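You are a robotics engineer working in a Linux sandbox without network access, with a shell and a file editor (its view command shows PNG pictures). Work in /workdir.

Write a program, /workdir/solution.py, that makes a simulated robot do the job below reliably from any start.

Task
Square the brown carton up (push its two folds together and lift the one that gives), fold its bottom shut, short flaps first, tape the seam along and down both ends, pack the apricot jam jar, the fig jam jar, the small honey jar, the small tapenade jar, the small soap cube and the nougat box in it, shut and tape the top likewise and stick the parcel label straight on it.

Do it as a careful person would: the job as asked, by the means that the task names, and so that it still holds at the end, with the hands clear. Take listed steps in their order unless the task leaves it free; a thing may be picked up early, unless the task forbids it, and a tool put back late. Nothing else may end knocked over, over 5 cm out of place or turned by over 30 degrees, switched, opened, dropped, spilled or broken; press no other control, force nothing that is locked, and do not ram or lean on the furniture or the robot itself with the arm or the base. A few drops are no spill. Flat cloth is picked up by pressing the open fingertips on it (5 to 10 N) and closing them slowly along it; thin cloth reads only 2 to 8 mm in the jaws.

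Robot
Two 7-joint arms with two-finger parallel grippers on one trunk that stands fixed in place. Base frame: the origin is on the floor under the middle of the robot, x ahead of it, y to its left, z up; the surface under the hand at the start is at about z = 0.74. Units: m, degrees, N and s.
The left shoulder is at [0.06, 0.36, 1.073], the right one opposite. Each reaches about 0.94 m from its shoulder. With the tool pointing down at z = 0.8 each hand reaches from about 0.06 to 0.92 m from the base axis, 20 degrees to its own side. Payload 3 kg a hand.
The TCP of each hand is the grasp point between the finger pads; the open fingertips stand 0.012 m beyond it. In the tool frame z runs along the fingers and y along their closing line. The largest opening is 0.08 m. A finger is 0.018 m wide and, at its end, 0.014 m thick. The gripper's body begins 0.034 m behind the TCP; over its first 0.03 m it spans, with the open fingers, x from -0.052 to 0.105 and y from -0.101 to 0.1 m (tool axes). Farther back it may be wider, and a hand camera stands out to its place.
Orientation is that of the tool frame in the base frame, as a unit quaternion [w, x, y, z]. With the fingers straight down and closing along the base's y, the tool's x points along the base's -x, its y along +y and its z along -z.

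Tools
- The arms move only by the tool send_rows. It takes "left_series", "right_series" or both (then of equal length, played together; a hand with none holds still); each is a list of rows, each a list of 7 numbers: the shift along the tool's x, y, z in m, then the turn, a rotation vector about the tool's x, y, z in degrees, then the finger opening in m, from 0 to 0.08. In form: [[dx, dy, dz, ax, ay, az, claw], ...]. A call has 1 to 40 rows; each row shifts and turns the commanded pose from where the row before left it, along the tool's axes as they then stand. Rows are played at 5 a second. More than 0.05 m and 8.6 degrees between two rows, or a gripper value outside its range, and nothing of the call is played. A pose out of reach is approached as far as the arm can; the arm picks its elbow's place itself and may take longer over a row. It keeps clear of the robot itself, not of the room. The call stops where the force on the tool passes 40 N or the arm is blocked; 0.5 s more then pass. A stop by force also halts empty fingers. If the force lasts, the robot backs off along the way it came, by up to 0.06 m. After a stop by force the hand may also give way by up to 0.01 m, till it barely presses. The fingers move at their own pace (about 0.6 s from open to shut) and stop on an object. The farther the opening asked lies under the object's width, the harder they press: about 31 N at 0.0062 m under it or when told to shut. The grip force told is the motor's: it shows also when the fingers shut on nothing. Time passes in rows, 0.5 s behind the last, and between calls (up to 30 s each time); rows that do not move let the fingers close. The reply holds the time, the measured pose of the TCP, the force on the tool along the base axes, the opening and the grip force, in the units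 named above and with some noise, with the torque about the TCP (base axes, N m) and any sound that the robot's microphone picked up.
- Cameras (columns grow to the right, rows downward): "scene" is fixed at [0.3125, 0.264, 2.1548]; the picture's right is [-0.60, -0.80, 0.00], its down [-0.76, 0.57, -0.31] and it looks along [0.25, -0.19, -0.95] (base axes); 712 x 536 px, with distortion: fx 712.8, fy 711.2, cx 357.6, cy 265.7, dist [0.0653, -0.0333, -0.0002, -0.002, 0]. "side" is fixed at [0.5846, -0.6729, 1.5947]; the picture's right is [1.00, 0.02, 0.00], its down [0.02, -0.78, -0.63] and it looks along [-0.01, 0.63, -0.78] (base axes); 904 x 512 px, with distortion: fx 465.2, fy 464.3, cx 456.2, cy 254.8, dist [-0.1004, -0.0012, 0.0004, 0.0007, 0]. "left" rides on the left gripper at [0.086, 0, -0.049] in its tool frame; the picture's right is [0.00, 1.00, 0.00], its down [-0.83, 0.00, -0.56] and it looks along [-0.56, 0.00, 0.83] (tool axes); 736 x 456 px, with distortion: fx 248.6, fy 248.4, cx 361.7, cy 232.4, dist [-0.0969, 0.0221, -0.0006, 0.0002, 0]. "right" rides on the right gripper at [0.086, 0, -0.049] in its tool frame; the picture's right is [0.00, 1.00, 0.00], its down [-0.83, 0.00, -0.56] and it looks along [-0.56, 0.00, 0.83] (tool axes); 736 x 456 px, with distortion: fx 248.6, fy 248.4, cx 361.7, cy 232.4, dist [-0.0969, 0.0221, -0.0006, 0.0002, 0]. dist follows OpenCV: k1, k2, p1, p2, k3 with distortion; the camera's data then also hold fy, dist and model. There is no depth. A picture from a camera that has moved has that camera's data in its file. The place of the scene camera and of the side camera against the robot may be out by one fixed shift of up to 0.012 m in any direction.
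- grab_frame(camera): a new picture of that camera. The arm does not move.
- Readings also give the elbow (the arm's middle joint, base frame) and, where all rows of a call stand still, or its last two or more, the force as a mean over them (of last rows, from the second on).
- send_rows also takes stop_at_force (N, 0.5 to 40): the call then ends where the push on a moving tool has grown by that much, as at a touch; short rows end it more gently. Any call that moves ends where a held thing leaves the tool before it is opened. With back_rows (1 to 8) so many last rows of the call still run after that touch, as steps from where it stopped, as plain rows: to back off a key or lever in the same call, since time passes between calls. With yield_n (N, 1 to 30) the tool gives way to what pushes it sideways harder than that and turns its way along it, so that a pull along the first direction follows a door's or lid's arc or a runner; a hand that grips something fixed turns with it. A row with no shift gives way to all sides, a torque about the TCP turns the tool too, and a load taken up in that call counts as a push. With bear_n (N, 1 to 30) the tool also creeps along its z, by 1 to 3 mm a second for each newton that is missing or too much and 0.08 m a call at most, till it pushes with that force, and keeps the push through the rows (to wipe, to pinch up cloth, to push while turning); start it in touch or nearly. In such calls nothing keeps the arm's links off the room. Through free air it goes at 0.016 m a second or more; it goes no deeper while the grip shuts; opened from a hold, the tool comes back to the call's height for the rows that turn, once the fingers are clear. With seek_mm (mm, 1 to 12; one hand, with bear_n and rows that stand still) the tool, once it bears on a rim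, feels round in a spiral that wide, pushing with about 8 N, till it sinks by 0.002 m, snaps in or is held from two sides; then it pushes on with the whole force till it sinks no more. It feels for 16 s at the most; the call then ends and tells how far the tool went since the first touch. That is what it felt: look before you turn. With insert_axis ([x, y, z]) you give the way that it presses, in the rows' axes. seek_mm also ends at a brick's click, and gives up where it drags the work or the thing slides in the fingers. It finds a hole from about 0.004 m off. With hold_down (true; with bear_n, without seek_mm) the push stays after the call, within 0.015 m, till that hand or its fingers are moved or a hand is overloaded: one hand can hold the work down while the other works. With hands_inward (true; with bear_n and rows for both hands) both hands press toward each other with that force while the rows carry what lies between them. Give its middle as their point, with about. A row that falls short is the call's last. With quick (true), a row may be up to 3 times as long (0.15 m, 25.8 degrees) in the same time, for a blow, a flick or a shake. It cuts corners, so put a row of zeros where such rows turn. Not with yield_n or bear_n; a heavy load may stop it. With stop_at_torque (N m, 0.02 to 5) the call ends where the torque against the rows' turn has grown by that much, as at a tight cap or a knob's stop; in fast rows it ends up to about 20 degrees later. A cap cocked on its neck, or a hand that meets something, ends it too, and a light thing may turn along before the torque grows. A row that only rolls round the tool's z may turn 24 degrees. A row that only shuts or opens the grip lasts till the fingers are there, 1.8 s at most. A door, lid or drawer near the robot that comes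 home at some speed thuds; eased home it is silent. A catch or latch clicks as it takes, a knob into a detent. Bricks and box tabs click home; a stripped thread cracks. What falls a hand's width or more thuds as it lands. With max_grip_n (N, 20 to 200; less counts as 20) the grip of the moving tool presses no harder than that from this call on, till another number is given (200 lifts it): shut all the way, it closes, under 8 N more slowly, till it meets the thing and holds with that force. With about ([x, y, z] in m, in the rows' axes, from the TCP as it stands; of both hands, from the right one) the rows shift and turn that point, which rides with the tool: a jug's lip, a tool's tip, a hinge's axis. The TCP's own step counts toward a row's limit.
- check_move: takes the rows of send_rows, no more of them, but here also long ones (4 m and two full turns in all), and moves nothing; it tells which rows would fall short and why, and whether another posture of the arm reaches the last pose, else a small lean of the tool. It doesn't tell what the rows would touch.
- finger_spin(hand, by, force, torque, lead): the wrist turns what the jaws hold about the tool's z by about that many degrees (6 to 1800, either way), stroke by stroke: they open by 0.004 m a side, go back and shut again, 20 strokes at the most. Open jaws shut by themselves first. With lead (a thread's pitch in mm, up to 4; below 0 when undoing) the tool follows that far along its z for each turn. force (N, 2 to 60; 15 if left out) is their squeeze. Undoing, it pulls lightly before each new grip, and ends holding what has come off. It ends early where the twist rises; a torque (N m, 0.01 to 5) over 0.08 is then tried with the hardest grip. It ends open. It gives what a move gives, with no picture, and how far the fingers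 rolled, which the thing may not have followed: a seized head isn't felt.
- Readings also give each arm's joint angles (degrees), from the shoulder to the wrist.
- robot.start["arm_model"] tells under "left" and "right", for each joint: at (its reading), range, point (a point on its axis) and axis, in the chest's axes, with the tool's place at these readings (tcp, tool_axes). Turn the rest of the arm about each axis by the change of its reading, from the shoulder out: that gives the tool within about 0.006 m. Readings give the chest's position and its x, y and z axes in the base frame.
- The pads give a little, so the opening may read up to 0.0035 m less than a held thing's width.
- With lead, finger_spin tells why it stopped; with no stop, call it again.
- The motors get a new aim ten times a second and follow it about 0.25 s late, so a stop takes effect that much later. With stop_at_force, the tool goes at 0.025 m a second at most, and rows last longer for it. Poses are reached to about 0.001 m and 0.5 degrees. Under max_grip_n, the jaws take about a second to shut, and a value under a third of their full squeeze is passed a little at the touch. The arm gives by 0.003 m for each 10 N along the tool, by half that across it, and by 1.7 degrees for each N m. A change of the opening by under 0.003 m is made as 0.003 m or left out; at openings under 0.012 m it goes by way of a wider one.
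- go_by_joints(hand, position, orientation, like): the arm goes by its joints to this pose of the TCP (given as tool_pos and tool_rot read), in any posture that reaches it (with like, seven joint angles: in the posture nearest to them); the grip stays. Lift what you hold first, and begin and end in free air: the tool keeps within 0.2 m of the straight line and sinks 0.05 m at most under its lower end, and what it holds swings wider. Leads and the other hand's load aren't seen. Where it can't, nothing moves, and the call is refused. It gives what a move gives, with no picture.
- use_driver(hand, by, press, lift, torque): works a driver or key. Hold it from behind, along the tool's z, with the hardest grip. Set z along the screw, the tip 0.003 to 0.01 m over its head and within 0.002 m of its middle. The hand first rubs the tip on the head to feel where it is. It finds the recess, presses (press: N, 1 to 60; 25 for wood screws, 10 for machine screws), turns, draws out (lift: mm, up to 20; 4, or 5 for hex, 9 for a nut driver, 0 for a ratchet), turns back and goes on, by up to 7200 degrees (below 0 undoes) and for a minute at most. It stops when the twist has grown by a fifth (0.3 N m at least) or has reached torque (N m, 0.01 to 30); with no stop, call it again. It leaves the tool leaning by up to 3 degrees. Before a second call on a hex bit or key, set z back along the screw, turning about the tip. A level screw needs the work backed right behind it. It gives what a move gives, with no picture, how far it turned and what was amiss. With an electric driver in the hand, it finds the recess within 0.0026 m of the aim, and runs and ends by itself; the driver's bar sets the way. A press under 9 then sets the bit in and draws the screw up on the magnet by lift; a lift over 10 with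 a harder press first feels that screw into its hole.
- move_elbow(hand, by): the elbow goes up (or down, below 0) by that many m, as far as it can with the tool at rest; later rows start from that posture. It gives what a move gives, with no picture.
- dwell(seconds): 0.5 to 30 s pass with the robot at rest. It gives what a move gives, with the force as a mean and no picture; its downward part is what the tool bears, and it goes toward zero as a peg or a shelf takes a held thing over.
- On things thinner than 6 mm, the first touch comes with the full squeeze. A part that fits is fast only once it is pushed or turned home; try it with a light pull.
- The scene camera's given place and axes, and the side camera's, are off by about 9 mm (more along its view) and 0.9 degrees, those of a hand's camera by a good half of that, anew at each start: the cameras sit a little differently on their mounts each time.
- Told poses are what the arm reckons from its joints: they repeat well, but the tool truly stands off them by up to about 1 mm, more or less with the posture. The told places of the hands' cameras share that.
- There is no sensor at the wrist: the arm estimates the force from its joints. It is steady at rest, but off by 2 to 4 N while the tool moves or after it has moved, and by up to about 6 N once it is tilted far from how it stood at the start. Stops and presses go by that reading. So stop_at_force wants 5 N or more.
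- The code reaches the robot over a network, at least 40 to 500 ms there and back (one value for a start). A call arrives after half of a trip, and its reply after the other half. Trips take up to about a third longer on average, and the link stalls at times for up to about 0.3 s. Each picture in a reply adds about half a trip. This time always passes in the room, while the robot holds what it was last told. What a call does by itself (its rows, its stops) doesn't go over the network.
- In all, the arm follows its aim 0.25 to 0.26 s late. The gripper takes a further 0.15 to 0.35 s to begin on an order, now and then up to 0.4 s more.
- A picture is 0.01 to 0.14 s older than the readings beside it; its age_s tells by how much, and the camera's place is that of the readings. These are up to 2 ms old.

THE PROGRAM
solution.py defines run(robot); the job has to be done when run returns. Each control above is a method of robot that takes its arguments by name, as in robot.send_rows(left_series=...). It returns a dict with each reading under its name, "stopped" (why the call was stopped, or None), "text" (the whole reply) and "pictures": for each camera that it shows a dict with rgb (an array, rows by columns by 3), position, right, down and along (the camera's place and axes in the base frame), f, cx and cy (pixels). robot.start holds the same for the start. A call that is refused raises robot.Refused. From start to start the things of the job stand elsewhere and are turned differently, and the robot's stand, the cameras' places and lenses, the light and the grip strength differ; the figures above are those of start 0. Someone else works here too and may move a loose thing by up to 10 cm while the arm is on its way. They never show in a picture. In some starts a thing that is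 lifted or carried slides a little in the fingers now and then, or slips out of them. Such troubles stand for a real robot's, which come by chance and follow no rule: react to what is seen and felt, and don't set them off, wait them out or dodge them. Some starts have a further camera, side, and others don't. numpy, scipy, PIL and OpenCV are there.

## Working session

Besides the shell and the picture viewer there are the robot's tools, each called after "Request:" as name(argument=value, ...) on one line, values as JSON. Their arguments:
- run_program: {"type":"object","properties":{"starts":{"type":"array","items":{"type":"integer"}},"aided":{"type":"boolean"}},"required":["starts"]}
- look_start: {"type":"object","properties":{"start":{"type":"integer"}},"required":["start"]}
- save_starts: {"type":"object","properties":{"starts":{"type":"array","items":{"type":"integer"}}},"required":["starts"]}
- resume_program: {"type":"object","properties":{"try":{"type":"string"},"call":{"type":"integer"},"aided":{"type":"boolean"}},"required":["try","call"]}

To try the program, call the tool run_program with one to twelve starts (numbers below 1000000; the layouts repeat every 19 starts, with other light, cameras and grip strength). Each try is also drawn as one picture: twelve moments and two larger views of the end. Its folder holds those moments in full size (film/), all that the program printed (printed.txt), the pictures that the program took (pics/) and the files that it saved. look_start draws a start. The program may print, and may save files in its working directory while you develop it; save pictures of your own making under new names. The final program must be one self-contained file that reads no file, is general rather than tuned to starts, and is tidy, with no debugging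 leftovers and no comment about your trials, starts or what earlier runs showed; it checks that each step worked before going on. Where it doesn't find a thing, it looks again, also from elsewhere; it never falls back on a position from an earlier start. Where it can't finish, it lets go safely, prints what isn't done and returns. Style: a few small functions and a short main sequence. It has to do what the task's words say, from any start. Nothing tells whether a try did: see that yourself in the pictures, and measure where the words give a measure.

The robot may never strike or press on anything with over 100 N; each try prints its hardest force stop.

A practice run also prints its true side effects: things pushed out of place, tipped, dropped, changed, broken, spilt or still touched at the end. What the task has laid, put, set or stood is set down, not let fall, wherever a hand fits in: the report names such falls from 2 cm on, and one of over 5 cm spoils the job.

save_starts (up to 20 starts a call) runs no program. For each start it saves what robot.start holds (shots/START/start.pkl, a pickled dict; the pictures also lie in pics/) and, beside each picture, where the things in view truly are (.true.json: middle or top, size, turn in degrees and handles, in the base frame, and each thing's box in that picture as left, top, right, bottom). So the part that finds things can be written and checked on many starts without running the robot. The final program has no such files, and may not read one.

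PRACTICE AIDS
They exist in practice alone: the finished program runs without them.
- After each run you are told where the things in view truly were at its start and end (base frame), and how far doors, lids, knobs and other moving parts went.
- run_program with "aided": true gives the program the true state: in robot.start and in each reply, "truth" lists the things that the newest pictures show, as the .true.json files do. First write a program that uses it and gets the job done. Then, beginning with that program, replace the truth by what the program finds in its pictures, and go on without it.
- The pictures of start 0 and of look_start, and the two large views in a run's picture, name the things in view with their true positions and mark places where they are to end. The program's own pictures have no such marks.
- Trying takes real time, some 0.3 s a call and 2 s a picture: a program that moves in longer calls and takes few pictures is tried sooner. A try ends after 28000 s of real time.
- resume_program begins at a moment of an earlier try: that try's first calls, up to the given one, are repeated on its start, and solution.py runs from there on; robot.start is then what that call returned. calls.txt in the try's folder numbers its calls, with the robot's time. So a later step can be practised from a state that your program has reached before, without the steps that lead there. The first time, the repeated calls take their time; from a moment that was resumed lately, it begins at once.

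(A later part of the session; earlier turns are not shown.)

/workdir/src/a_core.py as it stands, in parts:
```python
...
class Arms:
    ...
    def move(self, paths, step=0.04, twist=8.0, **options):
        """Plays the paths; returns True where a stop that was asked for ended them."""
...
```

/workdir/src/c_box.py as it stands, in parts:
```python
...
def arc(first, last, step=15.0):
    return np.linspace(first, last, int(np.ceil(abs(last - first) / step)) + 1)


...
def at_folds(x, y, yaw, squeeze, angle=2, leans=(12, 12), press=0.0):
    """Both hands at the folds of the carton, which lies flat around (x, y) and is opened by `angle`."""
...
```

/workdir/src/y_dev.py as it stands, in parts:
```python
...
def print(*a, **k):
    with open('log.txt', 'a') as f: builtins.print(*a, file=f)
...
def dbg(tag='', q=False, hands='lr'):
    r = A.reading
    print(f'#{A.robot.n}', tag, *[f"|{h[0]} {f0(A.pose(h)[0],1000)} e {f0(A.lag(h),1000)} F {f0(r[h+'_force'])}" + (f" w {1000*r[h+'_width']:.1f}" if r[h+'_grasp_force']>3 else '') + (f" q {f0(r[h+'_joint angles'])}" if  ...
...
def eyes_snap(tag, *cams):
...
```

```bash
cd /workdir && ./L 240 runs/045_start11 && ls runs/045_start11 runs/045_start11/film && cat runs/045_start11/calls.txt | head -60 | cut -c1-120
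```

```text
runs/045_start11 10:33:19
[ .6779 .0541 -16. ] .21500000000000002 -.2355 -.010249999999999981 -.030249999999999982
#21 pulled |l 450,280,1080 e -0,0,-0 F 2,-0,0 |r 571,54,763 e 4,0,8 F 7,0,14 | th 2 in 493,34,813 y-16 t0
[ .5689 .0531 -16. ]
#28 folds |l 399,103,755 e -1,2,0 F -2,2,3 q 6,28,26,141,-19,28,32 |r 740,3,755 e 1,-1,-0 F 4,-3,1 q 10,67,28,69,-48,47,-110 | th 2 in 490,32,813 y-16
#29 slid |l 621,167,755 e 1,2,-1 F 2,1,1 q -3,44,24,109,-43,43,-38 |r 619,-188,755 e -1,-1,-0 F 0,-1,-0 q 2,40,17,112,-38,38,-42 | th 2 in 578,61,813 y-90
#30 air |l 621,168,772 e 1,8,-1 F 1,14,-3 |r 620,-187,772 e 0,-6,-1 F -2,-16,1 | th 16 in 578,53,822 y-90
#31 38 |l 621,168,755 e 1,4,-0 F 4,7,1 |r 620,-158,838 e -0,-2,-0 F -3,-8,4 | th 38 in 578,59,813 y-90
#32 45 |l 621,63,753 e 1,3,-1 F 2,6,1 |r 619,-251,852 e -1,-1,1 F -0,-5,3 | th 46 in 578,-47,813 y-90
#33 55 |l 621,65,756 e 1,3,-1 F 2,6,-1 |r 620,-232,868 e -0,-1,1 F -2,-7,6 | th 57 in 578,-49,816 y-90
#34 75 |l 621,75,757 e 1,3,0 F 1,5,2 |r 620,-190,887 e -0,-2,3 F -1,-10,11 | th 73 in 578,-44,813 y-90
#35 100 |l 622,107,757 e 2,6,1 F 2,10,1 |r 621,-126,891 e 1,1,7 F -2,-3,19 | th 100 in 579,-45,813 y-90
#37 overbent |l 621,244,956 e 1,3,-1 F 0,-1,-1 |r 620,-48,845 e -0,1,-1 F 0,1,2 | th 134 in 579,-30,813 y-90
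#39 rest |l 621,244,956 e 1,3,-1 F 1,0,-0 |r 620,-198,965 e -0,1,0 F -1,1,-2 | th 75 in 579,-31,813 y-90
#41 posture left |l 580,155,1060 e -0,1,0 F 2,1,1 q 15,2,6,117,-0,60,22 |r 579,-245,1060 e -1,0,-0 F -1,-0,0 q 4,-2,8,123,1,59,12 | th 75 in 579,-31,813 y-90
#43 ('tube', array([ .621, -.031, -90. ]), .62, -.045249999999999985) | th 75 in 579,-31,813 y-90 t0
#47 pinched |l 450,280,1080 e 0,0,0 F 2,-1,-2 q 16,-27,-4,144,-2,62,13 |r 526,-30,885 e -1,1,-0 F -2,1,-0 w 2.6 q 27,29,22,138,-134,87,72 | th 75 in 577,-31,817 y-90 t2
#48 above |l 450,280,1080 e 0,0,-0 F 2,-1,-3 q 16,-27,-4,144,-2,62,13 |r 640,-30,970 e -1,0,-0 F -2,0,-0 w 2.6 q 5,29,28,97,-16,57,-51 | th 74 BB:-2 in 574,-30,914 y-90 t87
#49 set |l 450,280,1080 e 0,0,0 F 2,-1,-3 |r 641,-30,953 e -0,0,3 F -1,-2,7 w 2.6 | th 74 in 575,-30,900 y-90 t90
#54 ('b_open', '575,-30', 90, 'off', '5,0') | th 74 in 575,-30,900 y-90 t90
 STOP 55 stopped in row 16 (right hand): the force on the tool passed its limit
FAILED stopped in row 16 (right hand): the force on the tool passed its limit at 40 N (the readings are from after the stop); the commanded pose is now the measured one
#55 abort |l 574,102,965 e 0,0,0 F 1,-2,-1 q 10,18,-1,126,88,73,37 |r 576,-161,976 e 0,0,0 F -1,-2,4 q -11,16,14,128,81,74,36 | th 76 BB:-4 RB:25 in 572,-52,913 y-91 t88
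runs/045_start11:
calls.txt
film
film.png
log.txt
looks.jsonl
pics
printed.txt
solution.py

runs/045_start11/film:
00_0s.png
01_13s.png
02_19s.png
03_30s.png
04_48s.png
05_55s.png
06_67s.png
07_74s.png
08_85s.png
09_101s.png
10_110s.png
11_115s.png
1 2.8 s send_rows
2 3.0 s grab_frame
3 3.2 s grab_frame
4 6.4 s send_rows
5 6.6 s grab_frame
6 6.8 s grab_frame
7 9.5 s send_rows
8 9.7 s grab_frame
9 10.0 s grab_frame
10 12.5 s send_rows
11 12.7 s grab_frame
12 12.9 s grab_frame
13 15.5 s send_rows
14 15.7 s grab_frame
15 15.9 s grab_frame
16 18.6 s send_rows
17 18.8 s grab_frame
18 19.0 s grab_frame
19 21.0 s send_rows
20 24.6 s send_rows
21 28.0 s send_rows
22 30.1 s send_rows
23 33.3 s send_rows
24 33.4 s grab_frame
25 33.7 s grab_frame
26 39.4 s send_rows
27 41.3 s send_rows
28 42.5 s send_rows
29 48.2 s send_rows
30 51.7 s send_rows
31 54.6 s send_rows
32 57.3 s send_rows
33 59.1 s send_rows
34 61.2 s send_rows
35 63.9 s send_rows
36 66.7 s send_rows
37 69.8 s send_rows
38 73.9 s send_rows
39 75.5 s send_rows
40 80.1 s send_rows
41 82.8 s go_by_joints
42 83.0 s grab_frame
43 83.3 s grab_frame
44 85.2 s send_rows
45 91.5 s send_rows
46 93.7 s send_rows
47 95.8 s send_rows
48 101.2 s send_rows
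49 102.7 s send_rows
50 105.0 s send_rows
51 106.2 s send_rows
52 109.7 s send_rows
53 109.8 s grab_frame
54 110.1 s grab_frame
55 114.6 s send_rows
56 114.8 s grab_frame
57 115.0 s grab_frame
58 115.3 s grab_frame
```

```bash
cd /workdir && python -c "
import json
d=json.load(open('shots/11/pics/000_scene.true.json'))
for t in d['things']: print(t)
print([k for k in d])
"; cat kin.py | head -60; cat mont.py crop.py
```

```text
{'name': 'brown carton', 'centre': [0.611, 0.073, 0.741], 'size': [0.2, 0.095, 0.003], 'yaw': -16.0, 'tilt': 0, 'foot_top_z': [0.74, 0.743]}
{'name': 'apricot jam jar', 'centre': [0.775, 0.374, 0.774], 'size': [0.049, 0.049, 0.058], 'yaw': -108.0, 'tilt': 0, 'foot_top_z': [0.745, 0.803], 'box': [136, 219, 168, 249]}
{'name': 'brown carton inside', 'top': [0.599, 0.033, 0.813], 'size': [0.188, 0.128], 'yaw': -16.0}
{'name': 'fig jam jar', 'centre': [0.75, 0.296, 0.774], 'size': [0.049, 0.049, 0.058], 'yaw': -108.0, 'tilt': 0, 'foot_top_z': [0.745, 0.803], 'box': [177, 227, 206, 256]}
{'name': 'small honey jar', 'centre': [0.856, 0.348, 0.774], 'size': [0.049, 0.049, 0.058], 'yaw': -108.0, 'tilt': 0, 'foot_top_z': [0.745, 0.803], 'box': [149, 181, 180, 212]}
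{'name': 'small tapenade jar', 'centre': [0.831, 0.27, 0.774], 'size': [0.049, 0.049, 0.058], 'yaw': -108.0, 'tilt': 0, 'foot_top_z': [0.745, 0.803], 'box': [189, 188, 218, 219]}
{'name': 'small soap cube', 'centre': [0.694, 0.4, 0.767], 'size': [0.046, 0.046, 0.045], 'yaw': -108.0, 'tilt': 0, 'foot_top_z': [0.745, 0.79], 'box': [122, 258, 157, 288]}
{'name': 'nougat box', 'centre': [0.669, 0.321, 0.765], 'size': [0.05, 0.05, 0.04], 'yaw': -108.0, 'tilt': 0, 'foot_top_z': [0.745, 0.785], 'box': [161, 265, 198, 298]}
{'name': 'parcel label', 'centre': [0.674, -0.517, 0.815], 'size': [0.076, 0.114, 0.0], 'yaw': -78.0, 'tilt': 0, 'foot_top_z': [0.814, 0.816], 'box': [567, 197, 627, 260]}
{'name': 'green tape gun', 'centre': [0.648, -0.298, 0.769], 'size': [0.307, 0.125, 0.058], 'yaw': 0.0, 'tilt': 0, 'foot_top_z': [0.74, 0.798], 'handles': [[0.555, -0.315, 0.769]], 'box': [500, 322, 513, 333]}
{'name': 'brown carton front bottom flap', 'centre': [0.588, -0.006, 0.741], 'handles': [[0.55, -0.024, 0.741]], 'moves': 'turns', 'axis': [-0.96, 0.28, 0.0], 'pivot': [0.598, 0.028, 0.741], 'now': 0.0, 'shut_open': [90.0, 0.0], 'box': [325, 265, 371, 355]}
{'name': 'brown carton left bottom flap', 'centre': [0.56, 0.005, 0.747], 'handles': [[0.574, -0.027, 0.748]], 'moves': 'turns', 'axis': [0.96, -0.27, 0.03], 'pivot': [0.57, 0.039, 0.747], 'now': 0.0, 'shut_open': [90.0, 0.0], 'box': [320, 284, 365, 354]}
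{'name': 'brown carton back bottom flap', 'centre': [0.723, -0.045, 0.75], 'handles': [[0.746, -0.08, 0.75]], 'moves': 'turns', 'axis': [0.96, -0.28, 0.0], 'pivot': [0.733, -0.011, 0.75], 'now': 0.0, 'shut_open': [90.0, 0.0], 'box': [333, 196, 382, 287]}
{'name': 'brown carton left top flap', 'centre': [0.604, 0.158, 0.747], 'handles': [[0.611, 0.184, 0.747]], 'moves': 'turns', 'axis': [-0.96, 0.27, -0.03], 'pivot': [0.594, 0.124, 0.747], 'now': 0.0, 'shut_open': [90.0, 0.0], 'box': [241, 271, 289, 341]}
{'name': 'brown carton right bottom flap', 'centre': [0.753, -0.05, 0.744], 'handles': [[0.724, -0.07, 0.743]], 'moves': 'turns', 'axis': [-0.96, 0.27, -0.03], 'pivot': [0.762, -0.016, 0.744], 'now': -0.0, 'shut_open': [90.0, 0.0]}
{'name': 'brown carton front top flap', 'centre': [0.634, 0.153, 0.741], 'handles': [[0.641, 0.179, 0.741]], 'moves': 'turns', 'axis': [0.96, -0.28, 0.0], 'pivot': [0.624, 0.119, 0.741], 'now': 0.0, 'shut_open': [90.0, 0.0], 'box': [240, 269, 288, 341]}
['time_s', 'things']
import numpy as np, pickle
from base import *
_m = pickle.load(open('shots/0/start.pkl','rb'))['arm_model']
CH = V(0,0,1.073)
def _rod(a, t):
    K = np.array([[0,-a[2],a[1]],[a[2],0,-a[0]],[-a[1],a[0],0]]); return np.eye(3)+np.sin(t)*K+(1-np.cos(t))*K@K
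def fk(h, q):
    m = _m[h]; R = np.eye(3); t = CH.copy(); ax=[]; pt=[]
    for i in range(7):
        a = unit(m['axis'][i]); p = np.array(m['point'][i]); ax.append(R@a); pt.append(R@p+t)
        Ri = _rod(a, np.radians(q[i]-m['at'][i])); t = t + R@(p-Ri@p); R = R@Ri
    return R@np.array(m['tcp'])+t, R@np.array(m['tool_axes']).T, np.array(ax), np.array(pt)
def ik(h, p, R, q0, it=60, centre=0.05):
    lim = np.array(_m[h]['range']); q = np.array(q0, float); mid = lim.mean(1); half=(lim[:,1]-lim[:,0])/2
    for k in range(it):
        P, Q, ax, pt = fk(h, q)
        e = np.r_[p-P, 0.3*Rot.from_matrix(R@Q.T).as_rotvec()]
        J = np.vstack([np.cross(ax, P-pt).T, 0.3*ax.T])
        Ji = J.T@np.linalg.inv(J@J.T+1e-4*np.eye(6))
        s=(q-mid)/half
        dq = Ji@e + (np.eye(7)-Ji@J)@(-centre*(s**5*4+0.2*s))*(k<it-8)
        dq *= min(1, 0.3/np.abs(dq).max()); q = np.clip(q+np.degrees(dq), lim[:,0], lim[:,1])
    return q, np.linalg.norm(e)
def margin(h,q):
    lim = np.array(_m[h]['range']); return np.minimum(q-lim[:,0], lim[:,1]-q).min()
def postures(h,p,R,n=20):
    lim = np.array(_m[h]['range']); rng=np.random.default_rng(0); out=[]
    for i in range(n):
        q0=rng.uniform(lim[:,0],lim[:,1]); q0[:3]=rng.uniform(-50,50,3)
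        q,e=ik(h,p,R,q0,150)
        if e<2e-3 and all(np.abs(q-o).max()>25 for o in out): out.append(q)
    for q in out: print(h, q.round(), 'margin %.0f'%margin(h,q), 'elbow', fk(h,q)[3][3].round(2))
    return out
import sys,glob
from lib import *
# usage: mont.py out ncols scale files...
out,n,sc=sys.argv[1],int(sys.argv[2]),float(sys.argv[3])
ims=[]
for f in sys.argv[4:]:
    im=cv2.imread(f); 
    ims.append((f,im))
h=int(456*sc); w=int(736*sc); o=[]
for f,im in ims:
    k=min(h/im.shape[0],w/im.shape[1]); im=cv2.resize(im,None,fx=k,fy=k,interpolation=cv2.INTER_AREA if k<1 else cv2.INTER_CUBIC)
    c=np.zeros((h,w,3),np.uint8); c[:im.shape[0],:im.shape[1]]=im[:h,:w]
    cv2.putText(c,f.split('/')[-1][:-4],(5,18),0,0.6,(0,255,0),2); o.append(c)
cv2.imwrite(out,grid(o,n))
import sys
from lib import *
# crop.py out ncols size  file:u,v,r ...
out,n,S=sys.argv[1],int(sys.argv[2]),int(sys.argv[3]); o=[]
for a in sys.argv[4:]:
    f,q=a.split(':'); q=[float(x) for x in q.split(',')]
    c=loadpic(f)
    if len(q)==4:
        u,v=proj(c,q[:3]); r=q[3]*c['f']/np.dot(np.array(q[:3])-c['position'],c['along'])
    else: u,v,r=q
    k=S/2/r; M=np.array([[k,0,S/2-k*u],[0,k,S/2-k*v]])
    im=cv2.warpAffine(c['rgb'][:,:,::-1],M,(S,S),flags=cv2.INTER_CUBIC)
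    im=(255*(im/255.)**0.7).astype(np.uint8)
    cv2.putText(im,f.split('/')[-1][:-4],(5,18),0,0.6,(0,255,0),2); o.append(im)
cv2.imwrite(out,grid(o,n))
```

View /workdir/runs/045_start11/film.png

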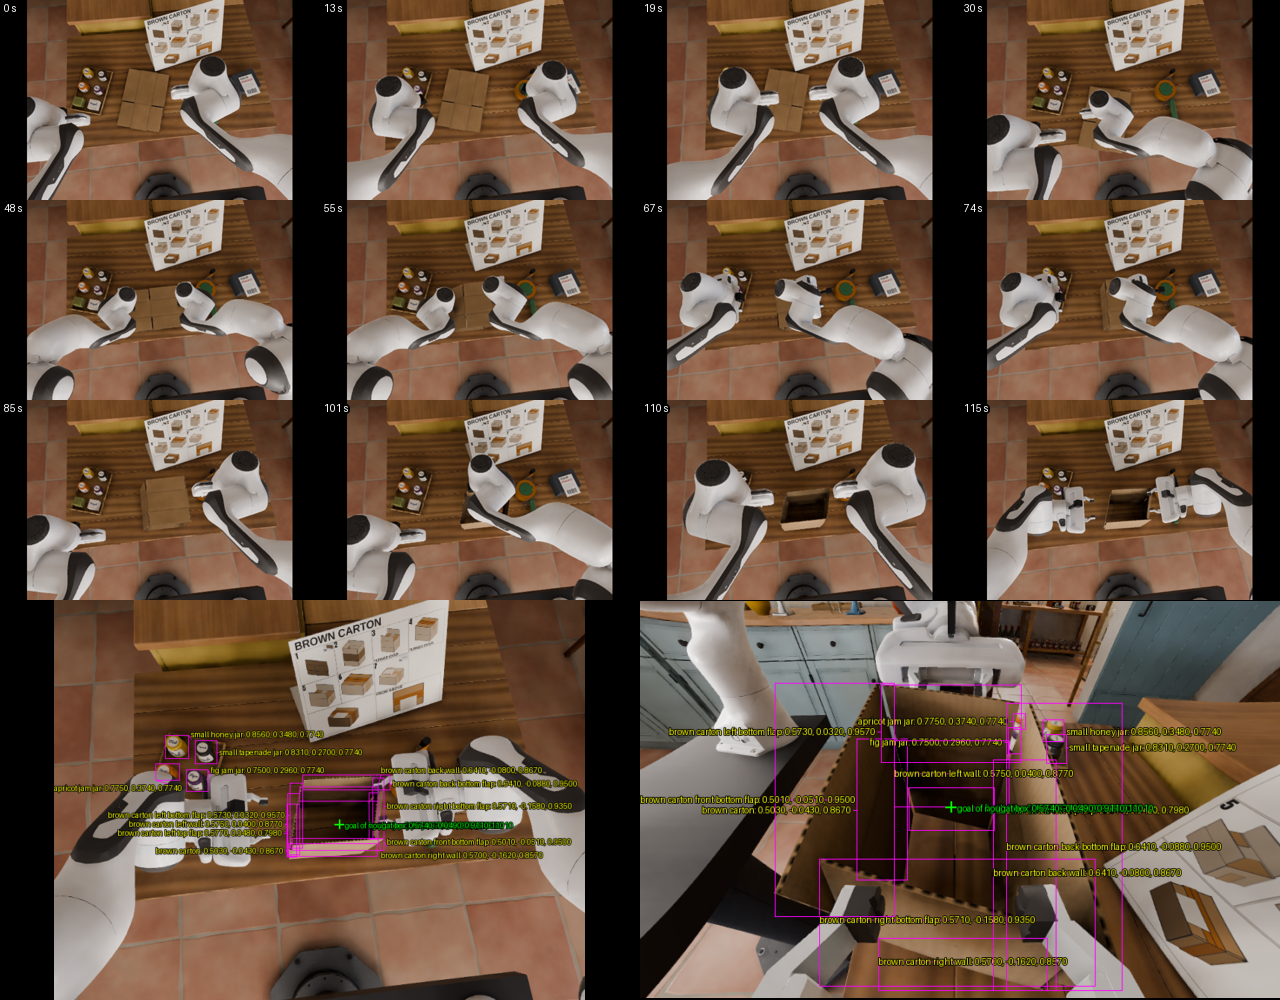

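```bash
cd /workdir && for r in 012 013 014 015 016 017; do echo == $r; ./L 200 runs/${r}_start13 | head -40; done 2>&1 | cut -c1-200 | head -150
```

```text
== 012
runs/012_start13 10:33:27
grip |l 523,451,1013 e 0,0,0 F 0,0,-1 |r 573,-216,769 e -0,0,-0 F -3,2,-0 w 21.9 g 45 | th 2 [.579, .154, .741] -90.0 0
 gun in tool [-46.1557 16.7792 -.3609] [47.314 -.4079 -.2046] -2.0 0 T [-.36, -.57, -.1] ['small tapenade jar', 'green tape gun']
lift |l 524,451,1013 e 0,-0,0 F 0,0,-1 |r 573,-217,798 e -0,-0,-1 F -0,2,-5 w 21.9 g 44 | th 2 [.579, .154, .741] -90.0 0
 gun in tool [-46.1674 17.3874 -.7667] [47.3366 .3874 -.7977] -2.0 0 T [-.25, .24, -.13] ['small tapenade jar', 'green tape gun']
lift |l 524,451,1013 e 0,0,0 F -0,-0,-1 q -12,-9,1,138,0,51,-11 |r 573,-217,1018 e -1,-0,-1 F -0,2,-5 w 21.9 g 45 q 15,1,1,126,0,53,17 | th 2 [.579, .154, .741] -90.0 0
 gun in tool [-45.7772 17.0734 -.0673] [47.7268 .0734 -.0983] -2.0 0 T [-.25, .26, -.11] ['small tapenade jar', 'green tape gun']
turned |l 524,451,1013 e 0,0,0 F 0,-0,-0 q -12,-9,1,138,0,51,-11 |r 620,-150,1049 e 0,-0,-1 F -0,0,-2 w 21.9 g 45 q -2,19,2,118,90,90,42 | th 2 [.579, .154, .741] -90.0 0
 gun in tool [-46.4539 17.7617 .3 ] [47.6007 .0411 -.5523] 30.0 90 T [-.39, .08, .3] ['small tapenade jar', 'green tape gun']
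NOTE ['the left wrist leant on something, up to 48 N']
STOPPED stopped in row 17 (left hand): the arm was blocked (hand on something outside); the comman
left |l 559,32,836 e 0,0,0 F 0,2,-6 q -8,54,22,108,84,83,12 |r 620,-150,1050 e -0,0,-0 F 2,-1,-4 w 21.9 g 45 q -2,19,2,118,90,89,42 | th 2 None None None
== 013
runs/013_start13 10:33:27
 roller 700,-200,757 e -0,-0,0 F 1,0,-3 T -24,12,43 w 21.9 gun -46,17,0 48,0,0 
 roller 698,-200,753 e -2,0,-0 F 1,0,-2 T -35,9,48 w 21.9 gun -46,17,-0 47,0,-0 
 roller 699,-200,751 e -1,-0,0 F 1,1,-1 T -35,16,44 w 21.9 gun -46,17,0 48,1,0 
 roller 699,-200,752 e -1,-0,3 F 2,0,4 T -38,23,42 w 21.9 gun -46,18,0 48,0,0 
 roller 694,-199,751 e -1,1,2 F 2,-1,4 T -11,16,36 w 21.9 gun -46,17,-1 48,0,-1 
 roller 688,-200,751 e -2,0,2 F 2,0,4 T -5,14,37 w 21.9 gun -46,17,-0 48,-0,-0 
 roller 679,-200,752 e -1,0,3 F 2,-0,4 T 4,25,44 w 21.9 gun -46,17,-0 48,0,-0 
 roller 659,-199,752 e -1,1,3 F 3,-1,4 T 0,34,58 w 21.9 gun -46,17,-1 48,0,-1 
 roller 629,-200,751 e -1,0,2 F 2,-1,5 T -8,31,32 w 21.9 gun -46,17,-0 48,0,-0 
 roller 599,-199,751 e -1,1,2 F 3,-2,6 T -14,31,58 w 21.9 gun -46,16,-0 48,0,-0 
 roller 569,-199,751 e -1,1,2 F 2,0,7 T -20,39,51 w 21.9 gun -46,17,-0 48,0,-0 
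 roller 569,-200,755 e -1,0,-0 F 1,-1,-2 T -39,27,45 w 21.9 gun -46,17,-0 47,-0,-0 
 roller 569,-200,766 e -1,0,1 F 0,1,-3 T -36,18,28 w 21.9 gun -47,17,-0 47,-0,-0 
 roller 569,-200,780 e -1,0,-0 F 1,1,-5 T -20,10,33 w 21.9 gun -46,17,-0 47,-0,-0 
10 roller 569,-200,780 e -1,0,0 F 0,-0,-3 T -31,6,35 w 21.9 gun -46,17,0 47,-0,0 
20 roller 569,-200,780 e -1,0,-0 F 1,0,-5 T 0,16,52 w 21.9 gun -46,17,-0 48,-0,-0 
30 roller 569,-199,780 e -1,1,0 F 2,-1,-2 T -38,-10,64 w 21.9 gun -46,17,-0 47,0,-0 
40 roller 569,-199,780 e -1,1,0 F 2,-1,-1 T -57,-6,63 w 21.9 gun -47,17,-0 47,-0,-0 
50 roller 569,-199,780 e -1,1,-0 F 2,-1,-3 T -37,-13,63 w 21.9 gun -46,18,-0 47,0,0 
60 roller 571,-200,795 e 1,0,15 F 5,-1,21 T -65,86,60 w 21.9 gun -46,17,-0 48,0,-0 
NOTE ['the right wrist leant on something, up to 22 N']
STOPPED stopped in row 3 (right hand): the arm was blocked; the commanded pose is now the measured
70 roller 573,-200,799 e 0,-0,-0 F 0,-0,-4 T -27,-3,48 w 21.9 gun -46,18,-0 48,-0,-1 
NOTE ['the right wrist leant on something, up to 10 N']
 roller 570,-200,828 e 0,-0,-2 F 0,0,-4 T -18,-7,20 w 21.9 gun -46,17,-1 47,0,-0 
== 014
runs/014_start13 10:33:27
 roller 679,-20,768 e -1,-0,-0 F 0,-1,-4 T -21,17,36 w 21.9 gun -46,17,-1 47,-0,-1 
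 |l 581,120,765 e 1,-0,7 F -4,1,18 |r 713,-20,956 e -1,-0,-0 F 0,-1,-4 w 21.9 g 46 | th 2 [.579, .154, .741] -90.0 0
 roller 679,-20,762 e -1,-0,0 F 1,-1,-2 T -29,17,47 w 21.9 gun -46,18,0 48,-0,0 
 roller 680,-20,762 e -1,-0,3 F 2,-1,6 T -37,28,46 w 21.9 gun -46,17,0 47,0,0 
 roller 680,-20,762 e -0,0,5 F 2,-0,7 T -36,37,53 w 21.9 gun -46,17,-0 47,0,-0 
 roller 675,-20,762 e 0,0,5 F 2,-0,8 T -11,30,36 w 21.9 gun -46,17,-0 47,-0,0 
 roller 660,-19,762 e 0,1,5 F 3,-1,10 T -9,33,48 w 21.9 gun -46,17,0 48,-1,-1 
 roller 630,-19,762 e -0,1,5 F 2,-0,11 T -38,34,35 w 21.9 gun -46,17,-0 48,0,-0 
 roller 599,-18,762 e -1,2,5 F 2,-1,12 T -39,38,29 w 21.9 gun -46,17,-0 48,0,-0 
 roller 570,-18,762 e -0,2,5 F 3,0,12 T -28,43,60 w 21.9 gun -46,17,-1 48,-0,-0 
 roller 540,-18,762 e 0,2,5 F 3,-1,10 T -3,42,48 w 21.9 gun -46,17,-0 48,-0,0 
 |l 581,120,765 e 1,-0,7 F -3,1,17 |r 574,-19,950 e 0,1,5 F 3,-1,10 w 21.9 g 45 | th 2 None None None
 roller 539,-20,765 e -1,0,-0 F 4,0,-4 T -16,20,58 w 21.9 gun -46,17,-0 47,0,-0 
 roller 540,-20,781 e -0,0,1 F 1,-0,-4 T -27,9,29 w 21.9 gun -46,17,-0 47,-1,0 
 roller 540,-20,801 e -0,0,1 F -0,0,-4 T -20,5,16 w 21.9 gun -46,17,-0 47,-1,-0 
10 roller 540,-19,800 e 0,1,0 F 1,0,-4 T -9,24,45 w 21.9 gun -47,17,-0 47,-0,-0 
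20 roller 539,-20,800 e -1,-0,-0 F 3,-1,-2 T -37,-5,70 w 21.9 gun -46,17,0 48,-0,0 
30 roller 539,-20,801 e -1,-0,1 F 2,-1,-2 T -53,3,58 w 21.9 gun -46,17,0 48,0,-0 
40 roller 539,-20,800 e -1,0,0 F 1,0,-4 T -28,-6,51 w 21.9 gun -47,17,0 47,0,-0 
50 roller 539,-20,801 e -1,0,1 F -0,-0,-2 T -38,-9,43 w 21.9 gun -46,17,0 47,-0,0 
 roller 519,-20,831 e -1,0,1 F 1,-0,-4 T -14,-9,38 w 21.9 gun -47,17,0 47,-0,-1 
 |l 582,120,765 e 2,-0,7 F -2,1,17 |r 685,-20,926 e -1,-0,1 F 1,-0,-4 w 21.9 g 45 | th 2 None None None
== 015
runs/015_start13 10:33:27
carton [.579, .09, .741] 
carton inside [.537, .091, .813] 
carton right bottom flap [.497, -.01, .813] [.533, -.011, .813] -.0
carton back wall [.579, .089, .885] [.577, -.011, .883] 90.6
carton back top flap [.662, .087, .885] [.626, .088, .885] .0
carton back bottom flap [.496, .091, .885] [.531, .09, .885] .0
carton left wall [.581, .191, .813] [.581, .189, .883] 89.4
pre |l 579,404,976 e -0,0,0 F -1,1,-2 q -46,5,37,129,15,50,-108 |r 427,90,881 e 0,0,-0 F 1,2,1 q 50,34,19,128,-116,92,68 | th 89 [.579, .09, .741] -91.0 0
pinch |l 579,404,976 e -0,0,0 F -1,0,-1 |r 486,90,884 e 0,0,2 F 2,2,7 w 2.7 g 45 | th 90 BB:1 [.579, .09, .741] -91.0 0
up |l 579,404,976 e 0,0,0 F -1,0,-1 |r 501,49,1010 e 1,-1,0 F 1,2,1 w 2.4 g 45 | th 89 BB:1 [.589, .052, .865] -91.0 1
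turned |l 579,404,976 e -0,0,0 F -1,1,-1 |r 649,49,1011 e -1,-1,1 F -0,2,-0 w 2.4 g 45 | th 86 BB:-2 [.51, .059, .91] -90.0 87
yawed |l 579,404,976 e 0,0,-0 F -0,0,-0 |r 580,-21,970 e -0,-1,0 F -1,2,-2 w 2.4 g 45 | th 84 BB:-2 [.593, .119, .871] -180.0 88
down |l 579,404,976 e -0,0,0 F -0,0,-0 |r 580,-20,952 e -0,0,3 F -3,-0,4 w 2.4 g 45 | th 84 [.593, .123, .859] -180.0 90
free |l 579,404,976 e 0,0,0 F 0,0,-0 |r 450,49,1101 e 0,-1,1 F -0,-0,3 | th 84 [.592, .123, .858] -180.0 90
carton [.592, .123, .858] 
carton inside [.592, .051, .9] 
carton right bottom flap [.484, .052, .937] [.484, .052, .902] -.0
carton back bottom flap [.578, -.02, .941] [.578, -.02, .905] -.2
carton front bottom flap [.592, .123, .941] [.592, .123, .905] .1
carton right wall [.484, .051, .858] [.492, .121, .858] 84.0
carton back wall [.578, -.02, .858] [.478, -.018, .858] 96.0
carton left bottom flap [.687, .052, .937] [.687, .052, .902] -.0
== 016
runs/016_start13 10:33:27
pre |l 640,123,958 e -1,-0,0 F 1,-0,-2 w 2.7 g 45 q -11,25,37,108,-18,53,34 |r 460,52,946 e 0,1,0 F 1,1,0 w .0 g 35 q 24,13,32,133,-103,52,48 | th 84 [.592, .123, .858] -180.0 90
10 |r 474,52,945 e -0,1,-0 F 0,2,-0 w .0 g 35 | th 89 RB:3 [.592, .123, .858] -180.0 90
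20 |r 482,52,943 e -0,1,0 F -1,1,3 w .0 g 35 | th 95 RB:5 [.592, .123, .858] -180.0 90
30 |r 498,52,954 e -1,1,-0 F -1,2,1 w .0 g 35 | th 109 RB:5 [.592, .123, .858] -180.0 90
45 |r 510,52,954 e -1,2,1 F -3,3,3 w .0 g 35 | th 116 RB:7 [.593, .122, .858] -179.0 90
60 |r 514,52,943 e -1,1,1 F -2,2,5 w .0 g 35 | th 121 FB:-1 RB:6 [.593, .122, .858] -179.0 90
45 |r 511,52,954 e -0,1,1 F 1,0,0 w .0 g 35 | th 120 RB:4 [.592, .123, .858] -180.0 90
30 |r 499,51,954 e 0,0,-0 F -0,1,1 w .0 g 35 | th 110 RB:3 [.592, .123, .858] 180.0 90
15 |r 478,52,944 e -0,1,0 F 1,3,1 w .0 g 35 | th 94 RB:2 [.592, .123, .858] -180.0 90
0 |r 465,51,946 e 0,0,0 F 1,1,0 w .0 g 34 | th 92 RB:2 [.592, .123, .858] -180.0 90
30 |r 499,52,954 e 0,1,0 F -2,2,-0 w .0 g 35 | th 108 RB:6 [.592, .123, .858] -179.0 90
60 |r 512,53,947 e -3,2,5 F -8,2,12 w .0 g 35 | th 112 FB:-2 RB:12 [.594, .121, .858] -180.0 90
75 |r 513,53,936 e -2,2,5 F -7,-1,14 w .0 g 35 | th 115 FB:-3 RB:13 [.594, .122, .858] -180.0 90
90 |r 512,52,923 e -3,1,2 F -7,0,8 w .0 g 34 | th 116 FB:-4 RB:13 [.594, .122, .859] 180.0 90
75 |r 515,52,931 e 0,1,-0 F -0,2,0 w .0 g 34 | th 124 RB:3 [.592, .123, .858] -180.0 90
60 |r 515,52,942 e 0,1,0 F -2,1,-1 w .0 g 35 | th 123 RB:3 [.592, .123, .858] -180.0 89
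45 |r 512,52,953 e 0,1,0 F -2,2,-0 w .0 g 34 | th 120 RB:3 [.592, .123, .858] 180.0 89
30 |r 499,52,954 e 0,1,-0 F -0,2,0 w .0 g 35 | th 111 RB:3 [.592, .123, .858] 180.0 89
15 |r 478,52,944 e 0,1,0 F -0,2,1 w .0 g 35 | th 95 RB:2 [.592, .123, .858] 180.0 90
45 |r 511,52,954 e 0,1,0 F -2,1,-0 w .0 g 35 | th 118 RB:6 [.592, .123, .858] -179.0 90
75 |r 515,52,932 e -0,1,1 F -2,2,1 w .0 g 35 | th 122 RB:5 [.592, .123, .858] -180.0 90
90 |r 514,52,921 e -1,1,-0 F -1,2,3 w .0 g 35 | th 124 RB:4 [.592, .123, .858] -180.0 90
100 |r 515,52,916 e -0,1,0 F 0,1,1 w .0 g 35 | th 124 RB:3 [.592, .123, .858] -180.0 90
110 |r 514,52,910 e 1,1,1 F -1,2,1 w .0 g 35 | th 124 RB:2 [.592, .124, .858] -180.0 90
90 |r 515,51,922 e -1,0,1 F -1,0,-0 w .0 g 35 | th 124 FB:1 RB:2 [.592, .122, .858] -180.0 89
75 |r 515,51,931 e -0,0,0 F -1,1,-0 w .0 g 35 | th 124 FB:1 RB:2 [.592, .122, .858] -180.0 89
60 |r 515,52,942 e -0,1,-0 F -2,3,0 w .0 g 34 | th 123 FB:1 RB:2 [.592, .123, .858] 180.0 89
45 |r 511,52,954 e -0,1,0 F -0,3,0 w .0 g 34 | th 120 FB:1 RB:3 [.592, .123, .858] 180.0 89
30 |r 498,51,954 e -1,0,0 F -0,4,-1 w .0 g 34 | th 110 FB:1 RB:2 [.592, .123, .858] 180.0 89
 |l 640,123,958 e -0,-0,0 F 0,2,0 w 2.7 g 45 |r 498,51,954 e -0,0,0 F -0,4,-1 w .0 g 35 | th 110 FB:1 RB:3 [.592, .123, .858] 180.0 89
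== 017
runs/017_start13 10:33:27
#50 |l 579,404,976 e 0,0,0 F -1,1,-1 |r 650,49,1010 e 0,0,0 F -1,0,-0 w 2.4 g 45 | th 86 BB:-2 [.51, .059, .91] -90.0 87
#58 pre |l 590,220,960 e 0,-0,-0 F 2,1,-2 q -47,27,45,125,64,66,41 |r 589,-121,961 e -1,-1,1 F 0,-1,1 q -7,20,15,124,83,70,39 | th 86 [.517, .057, .858] -90.0 90
 [.517, .057, .858] 
inside [.588, .057, .9] 
left bottom flap [.588, .154, .937] [.588, .154, .902] -.0
right bottom flap [.588, -.05, .937] [.588, -.05, .902] -.0
left wall [.588, .154, .858] [.658, .147, .858] 85.6
right wall [.588, -.05, .858] [.518, -.043, .858] 85.6
front bottom flap [.517, .057, .941] [.517, .057, .905] .1
back bottom flap [.66, .047, .941] [.66, .047, .905] -.4
left top flap [.588, .154, .778] [.588, .154, .814] -.0
#59 near |l 588,184,964 e -0,-0,0 F 0,2,-4 |r 587,-80,965 e -1,0,1 F 1,-1,-0 | th 86 [.517, .057, .858] -90.0 90
#60 5 |l 588,164,964 e -0,0,-0 F 2,3,-2 |r 587,-60,964 e -1,-1,0 F 1,-3,0 | th 90 LB:4 RB:4 [.516, .052, .858] -90.0 90
#61 15 |l 588,152,962 e -0,1,-0 F 2,5,-5 |r 588,-49,963 e -0,-1,1 F 0,-3,-1 | th 90 LB:14 RB:14 [.516, .052, .858] -90.0 90
#62 30 |l 588,141,958 e 0,2,0 F 1,6,-2 |r 588,-37,959 e -0,-2,1 F 2,-5,1 | th 90 LB:27 RB:28 [.517, .052, .858] -90.0 90
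#63 45 |l 588,132,949 e 0,0,1 F 1,2,-0 |r 588,-28,951 e -0,-0,3 F 1,-3,5 | th 90 LB:43 RB:43 [.517, .052, .858] -90.0 90
#64 60 |l 588,126,938 e -0,-1,1 F 2,3,1 |r 587,-22,939 e -1,1,3 F -1,-1,4 | th 90 LB:58 RB:57 [.517, .052, .858] -90.0 90
#65 75 |l 588,126,927 e -0,1,2 F 1,2,1 |r 587,-22,928 e -1,-0,3 F 1,-3,5 | th 90 LB:72 RB:71 [.517, .052, .858] -90.0 90
#66 90 |l 587,125,917 e -1,-0,2 F 1,0,0 |r 587,-21,918 e -1,1,2 F 0,-2,5 | th 90 LB:87 RB:86 [.517, .052, .858] -90.0 90
#68 80 |l 588,127,923 e -0,1,1 F 1,2,-3 |r 588,-23,923 e -0,-1,1 F -0,-2,2 | th 90 LB:78 RB:78 [.517, .052, .858] -90.0 90
#69 70 |l 588,127,929 e -0,1,0 F 2,1,-4 |r 587,-23,931 e -1,-1,2 F 2,-1,2 | th 90 LB:68 RB:67 [.517, .052, .858] -90.0 90
#70 60 |l 588,128,937 e -0,1,1 F 2,1,-5 |r 588,-24,938 e -0,-1,1 F 1,-1,1 | th 90 LB:58 RB:58 [.517, .052, .858] -90.0 90
#71 50 |l 588,130,944 e -0,1,0 F -0,1,-4 |r 588,-26,945 e -0,-1,1 F 1,-2,-1 | th 90 LB:48 RB:48 [.517, .052, .858] -90.0 90
#72 40 |l 588,135,952 e 0,1,0 F -0,1,-5 |r 588,-31,952 e -0,-1,1 F 1,-0,-2 | th 90 LB:44 RB:43 [.517, .052, .858] -90.0 90
#73 25 |l 588,144,960 e -0,1,-0 F 2,0,-4 |r 588,-40,961 e -0,-1,2 F 1,0,0 | th 90 LB:44 RB:43 [.517, .052, .858] -90.0 90
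#74 60 |l 588,127,937 e -0,0,1 F 3,2,-2 |r 588,-24,938 e -0,-1,2 F 1,-3,2 | th 90 LB:58 RB:58 [.517, .052, .858] -90.0 90
#75 90 |l 587,126,917 e -1,1,2 F 1,1,2 |r 587,-22,917 e -1,-1,2 F 1,-1,2 | th 90 LB:87 RB:87 [.517, .052, .858] -90.0 90
#76 100 |l 588,126,910 e -0,0,2 F 0,1,1 |r 587,-22,911 e -1,-0,2 F -0,0,4 | th 90 LB:97 RB:96 [.517, .052, .858] -90.0 90
```

```bash
cd /workdir && cat > e.py <<'EOF'
CALL0=37
def experiment(a):
    x,y=0.62,-0.01025
    def opened(angle, shift=0.105, squeeze=0.003, left=-15):
        press = np.interp(angle, (50, 85, 100, 150), (0, 0.008, 0.008, 0.003))
        leans = left, np.interp(angle, (30, 45, 85), (12, 25, 40))
        return at_folds(x, y - shift, -90, squeeze, angle, leans, press)
    def rel(top):
        a.move({'right': [opened(k, squeeze=0)['right'] for k in arc(top, 80, 10)]}, 0.012); eyes_snap('x','scene'); dbg('rel')
    def bend(top):
        a.move({'right': [opened(k, squeeze=0.002)['right'] for k in arc(86, top, 6)]}, 0.012); eyes_snap('x','scene'); dbg(('bend',top))
    a.robot.dwell(seconds=15); rel(130)
    bend(137); rel(130)
    bend(147); rel(140)
    bend(155); rel(150)
    bend(163); rel(155)
EOF
./B
```

```text
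(no output)
```

Request:
resume_program(try="045_start11", call=37, aided=true)

```text
start 11: the program ran to its end; ended at 116 s after 15 calls; force stops 1, the hardest at 50 N; side effects: pc carton back is still touched; picture: runs/046_start11/film.png
truly, at the start (base frame, m): brown carton middle [0.611, 0.073, 0.741], turned -16.0 degrees; apricot jam jar middle [0.775, 0.374, 0.774], turned -108.0 degrees; brown carton inside top [0.599, 0.033, 0.813], turned -16.0 degrees; fig jam jar middle [0.75, 0.296, 0.774], turned -108.0 degrees; small honey jar middle [0.856, 0.348, 0.774], turned -108.0 degrees; small tapenade jar middle [0.831, 0.27, 0.774], turned -108.0 degrees; small soap cube middle [0.694, 0.4, 0.767], turned -108.0 degrees; nougat box middle [0.669, 0.321, 0.765], turned -108.0 degrees; parcel label middle [0.674, -0.517, 0.815], turned -78.0 degrees; green tape gun middle [0.648, -0.298, 0.769], turned 0.0 degrees; brown carton front bottom flap middle [0.588, -0.006, 0.741], turned to 0.0 degrees (shut 90.0, open 0.0); brown carton left bottom flap middle [0.56, 0.005, 0.747], turned to 0.0 degrees (shut 90.0, open 0.0); brown carton back bottom flap middle [0.723, -0.045, 0.75], turned to 0.0 degrees (shut 90.0, open 0.0); brown carton left top flap middle [0.604, 0.158, 0.747], turned to 0.0 degrees (shut 90.0, open 0.0); brown carton right bottom flap middle [0.753, -0.05, 0.744], turned to -0.0 degrees (shut 90.0, open 0.0); brown carton front top flap middle [0.634, 0.153, 0.741], turned to 0.0 degrees (shut 90.0, open 0.0)
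truly, at the end (base frame, m): brown carton middle [0.623, -0.01, 0.741], turned -91.0 degrees; apricot jam jar middle [0.775, 0.374, 0.774], turned -108.0 degrees; brown carton inside top [0.581, -0.01, 0.813], turned -91.0 degrees; fig jam jar middle [0.75, 0.296, 0.774], turned -108.0 degrees; small honey jar middle [0.856, 0.348, 0.774], turned -108.0 degrees; small tapenade jar middle [0.831, 0.27, 0.774], turned -108.0 degrees; nougat box middle [0.669, 0.321, 0.765], turned -108.0 degrees; parcel label middle [0.674, -0.517, 0.815], turned -78.0 degrees; brown carton right wall middle [0.623, -0.062, 0.794], turned to 135.0 degrees (shut 90.0, open 0.0); brown carton right top flap middle [0.702, -0.063, 0.794], turned to 0.0 degrees (shut 90.0, open 0.0); brown carton right bottom flap middle [0.543, -0.061, 0.794], turned to -0.0 degrees (shut 90.0, open 0.0); brown carton back wall middle [0.625, 0.089, 0.843], turned to 45.0 degrees (shut 90.0, open 0.0); brown carton front top flap middle [0.706, -0.012, 0.742], turned to 0.3 degrees (shut 90.0, open 0.0); brown carton front bottom flap middle [0.541, -0.009, 0.742], turned to 0.2 degrees (shut 90.0, open 0.0); brown carton back top flap middle [0.708, 0.088, 0.843], turned to 0.0 degrees (shut 90.0, open 0.0); brown carton back bottom flap middle [0.542, 0.09, 0.843], turned to 0.1 degrees (shut 90.0, open 0.0)
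truly, parts that move: brown carton front bottom flap turns from 90 (shut) to 0 (open) degrees: 0 at the start, 0 to 0.2 on the way, 0.2 at the end; brown carton left bottom flap turns from 90 (shut) to 0 (open) degrees: 0 at the start, 0 to 0 on the way, 0 at the end; brown carton back bottom flap turns from 90 (shut) to 0 (open) degrees: 0 at the start, 0 to 0.1 on the way, 0.1 at the end; brown carton left top flap turns from 90 (shut) to 0 (open) degrees: 0 at the start, 0 to 0 on the way, 0 at the end; brown carton right bottom flap turns from 90 (shut) to 0 (open) degrees: -0 at the start, -0 to -0 on the way, -0 at the end; brown carton front top flap turns from 90 (shut) to 0 (open) degrees: 0 at the start, 0 to 0.3 on the way, 0.3 at the end; brown carton left wall turns from 90 (shut) to 0 (open) degrees: 2 at the start, 2 to 135.1 on the way, 135 at the end; brown carton back top flap turns from 90 (shut) to 0 (open) degrees: 0 at the start, 0 to 0 on the way, 0 at the end
```

```bash
cd /workdir && ./L
```

```text
runs/046_start11 10:38:44
#40 rel |l 621,244,956 e 0,0,-0 F 0,-1,-0 |r 620,-178,886 e 0,0,1 F -1,2,-0 | th 91 in 579,-31,813 y-90 t0
#42 ('bend', 137) |l 621,244,956 e 0,0,-0 F 0,0,-1 |r 620,-50,847 e 0,-1,1 F -0,-0,2 | th 134 in 579,-31,813 y-90 t0
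#44 rel |l 621,244,956 e 0,0,-0 F 1,1,-1 |r 620,-179,887 e -0,-0,2 F -0,2,1 | th 91 in 579,-32,813 y-90 t0
#46 ('bend', 147) |l 621,244,957 e -0,-0,0 F 2,-0,-1 |r 624,-36,842 e 4,-2,14 F -1,-12,28 | th 135 in 581,-16,813 y-91 t0
#48 rel |l 621,244,956 e 0,0,-0 F 1,-0,-0 |r 620,-178,887 e 0,1,2 F 1,1,1 | th 92 in 578,-29,813 y-90 t0
 STOP 49 stopped in row 26 (right hand): the force on the tool passed its limit
FAILED stopped in row 26 (right hand): the force on the tool passed its limit at 50 N (the readings are from after the stop); the commanded pose is now the measured one
#49 abort |l 621,244,956 e 0,0,0 F 2,-2,1 q -55,28,67,122,-15,45,-71 |r 626,-31,841 e 0,0,0 F 0,0,6 q 27,51,16,77,-42,84,-33 | th 135 in 581,-10,813 y-91 t0
```

```bash
cd /workdir && cat > e.py <<'EOF'
CALL0=37
def experiment(a):
    x,y=0.62,-0.01025
    def opened(angle, shift=0.105, squeeze=0.003, left=-15):
        press = np.interp(angle, (50, 85, 100, 150), (0, 0.008, 0.008, 0.003))
        leans = left, np.interp(angle, (30, 45, 85), (12, 25, 40))
        return at_folds(x, y - shift, -90, squeeze, angle, leans, press)
    def rel(top):
        a.move({'right': [opened(k, squeeze=0)['right'] for k in arc(top, 60, 10)]}, 0.012); eyes_snap('x','scene'); dbg('rel')
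        a.robot.dwell(seconds=5); eyes_snap('x','scene'); dbg('later')
    def bend(top):
        a.move({'right': [opened(k, squeeze=0.002)['right'] for k in arc(66, top, 6)]}, 0.012); eyes_snap('x','scene'); dbg(('bend',top))
    rel(130)
    for t in (1,2,4,8):
        bend(137); a.robot.dwell(seconds=t); rel(130)
EOF
./B
```

```text
(no output)
```

Request:
resume_program(try="045_start11", call=37, aided=true)

```text
start 11: the program ran to its end; ended at 169 s after 32 calls; force stops 0; side effects: none; picture: runs/047_start11/film.png
truly, at the start (base frame, m): brown carton middle [0.611, 0.073, 0.741], turned -16.0 degrees; apricot jam jar middle [0.775, 0.374, 0.774], turned -108.0 degrees; brown carton inside top [0.599, 0.033, 0.813], turned -16.0 degrees; fig jam jar middle [0.75, 0.296, 0.774], turned -108.0 degrees; small honey jar middle [0.856, 0.348, 0.774], turned -108.0 degrees; small tapenade jar middle [0.831, 0.27, 0.774], turned -108.0 degrees; small soap cube middle [0.694, 0.4, 0.767], turned -108.0 degrees; nougat box middle [0.669, 0.321, 0.765], turned -108.0 degrees; parcel label middle [0.674, -0.517, 0.815], turned -78.0 degrees; green tape gun middle [0.648, -0.298, 0.769], turned 0.0 degrees; brown carton front bottom flap middle [0.588, -0.006, 0.741], turned to 0.0 degrees (shut 90.0, open 0.0); brown carton left bottom flap middle [0.56, 0.005, 0.747], turned to 0.0 degrees (shut 90.0, open 0.0); brown carton back bottom flap middle [0.723, -0.045, 0.75], turned to 0.0 degrees (shut 90.0, open 0.0); brown carton left top flap middle [0.604, 0.158, 0.747], turned to 0.0 degrees (shut 90.0, open 0.0); brown carton right bottom flap middle [0.753, -0.05, 0.744], turned to -0.0 degrees (shut 90.0, open 0.0);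 brown carton front top flap middle [0.634, 0.153, 0.741], turned to 0.0 degrees (shut 90.0, open 0.0)
truly, at the end (base frame, m): brown carton middle [0.619, -0.032, 0.741], turned -90.0 degrees; apricot jam jar middle [0.775, 0.374, 0.774], turned -108.0 degrees; brown carton inside top [0.577, -0.032, 0.813], turned -90.0 degrees; fig jam jar middle [0.75, 0.296, 0.774], turned -108.0 degrees; small honey jar middle [0.856, 0.348, 0.774], turned -108.0 degrees; small tapenade jar middle [0.831, 0.27, 0.774], turned -108.0 degrees; nougat box middle [0.669, 0.321, 0.765], turned -108.0 degrees; parcel label middle [0.674, -0.517, 0.815], turned -78.0 degrees; brown carton right wall middle [0.619, -0.133, 0.813], turned to 90.2 degrees (shut 90.0, open 0.0); brown carton right top flap middle [0.698, -0.133, 0.813], turned to 0.0 degrees (shut 90.0, open 0.0); brown carton right bottom flap middle [0.539, -0.133, 0.813], turned to -0.0 degrees (shut 90.0, open 0.0); green tape gun middle [0.648, -0.298, 0.769], turned 0.0 degrees; brown carton back wall middle [0.619, -0.031, 0.885], turned to 89.8 degrees (shut 90.0, open 0.0); brown carton back top flap middle [0.702, -0.031, 0.885], turned to 0.0 degrees (shut 90.0, open 0.0); brown carton back bottom flap middle [0.536, -0.031, 0.885], turned to 0.1 degrees (shut 90.0, open 0.0); brown carton left wall middle [0.619, 0.07, 0.813], turned to 90.2 degrees (shut 90.0, open 0.0)
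truly, parts that move: brown carton front bottom flap turns from 90 (shut) to 0 (open) degrees: 0 at the start, 0 to 0.2 on the way, 0.2 at the end; brown carton left bottom flap turns from 90 (shut) to 0 (open) degrees: 0 at the start, 0 to 0 on the way, 0 at the end; brown carton back bottom flap turns from 90 (shut) to 0 (open) degrees: 0 at the start, 0 to 0.1 on the way, 0.1 at the end; brown carton left top flap turns from 90 (shut) to 0 (open) degrees: 0 at the start, 0 to 0 on the way, 0 at the end; brown carton right bottom flap turns from 90 (shut) to 0 (open) degrees: -0 at the start, -0 to -0 on the way, -0 at the end; brown carton front top flap turns from 90 (shut) to 0 (open) degrees: 0 at the start, 0 to 0.3 on the way, 0.3 at the end; brown carton right wall turns from 90 (shut) to 0 (open) degrees: 134.4 at the start, 74.9 to 134.4 on the way, 90.2 at the end; brown carton right top flap turns from 90 (shut) to 0 (open) degrees: 0 at the start, 0 to 0 on the way, 0 at the end
```

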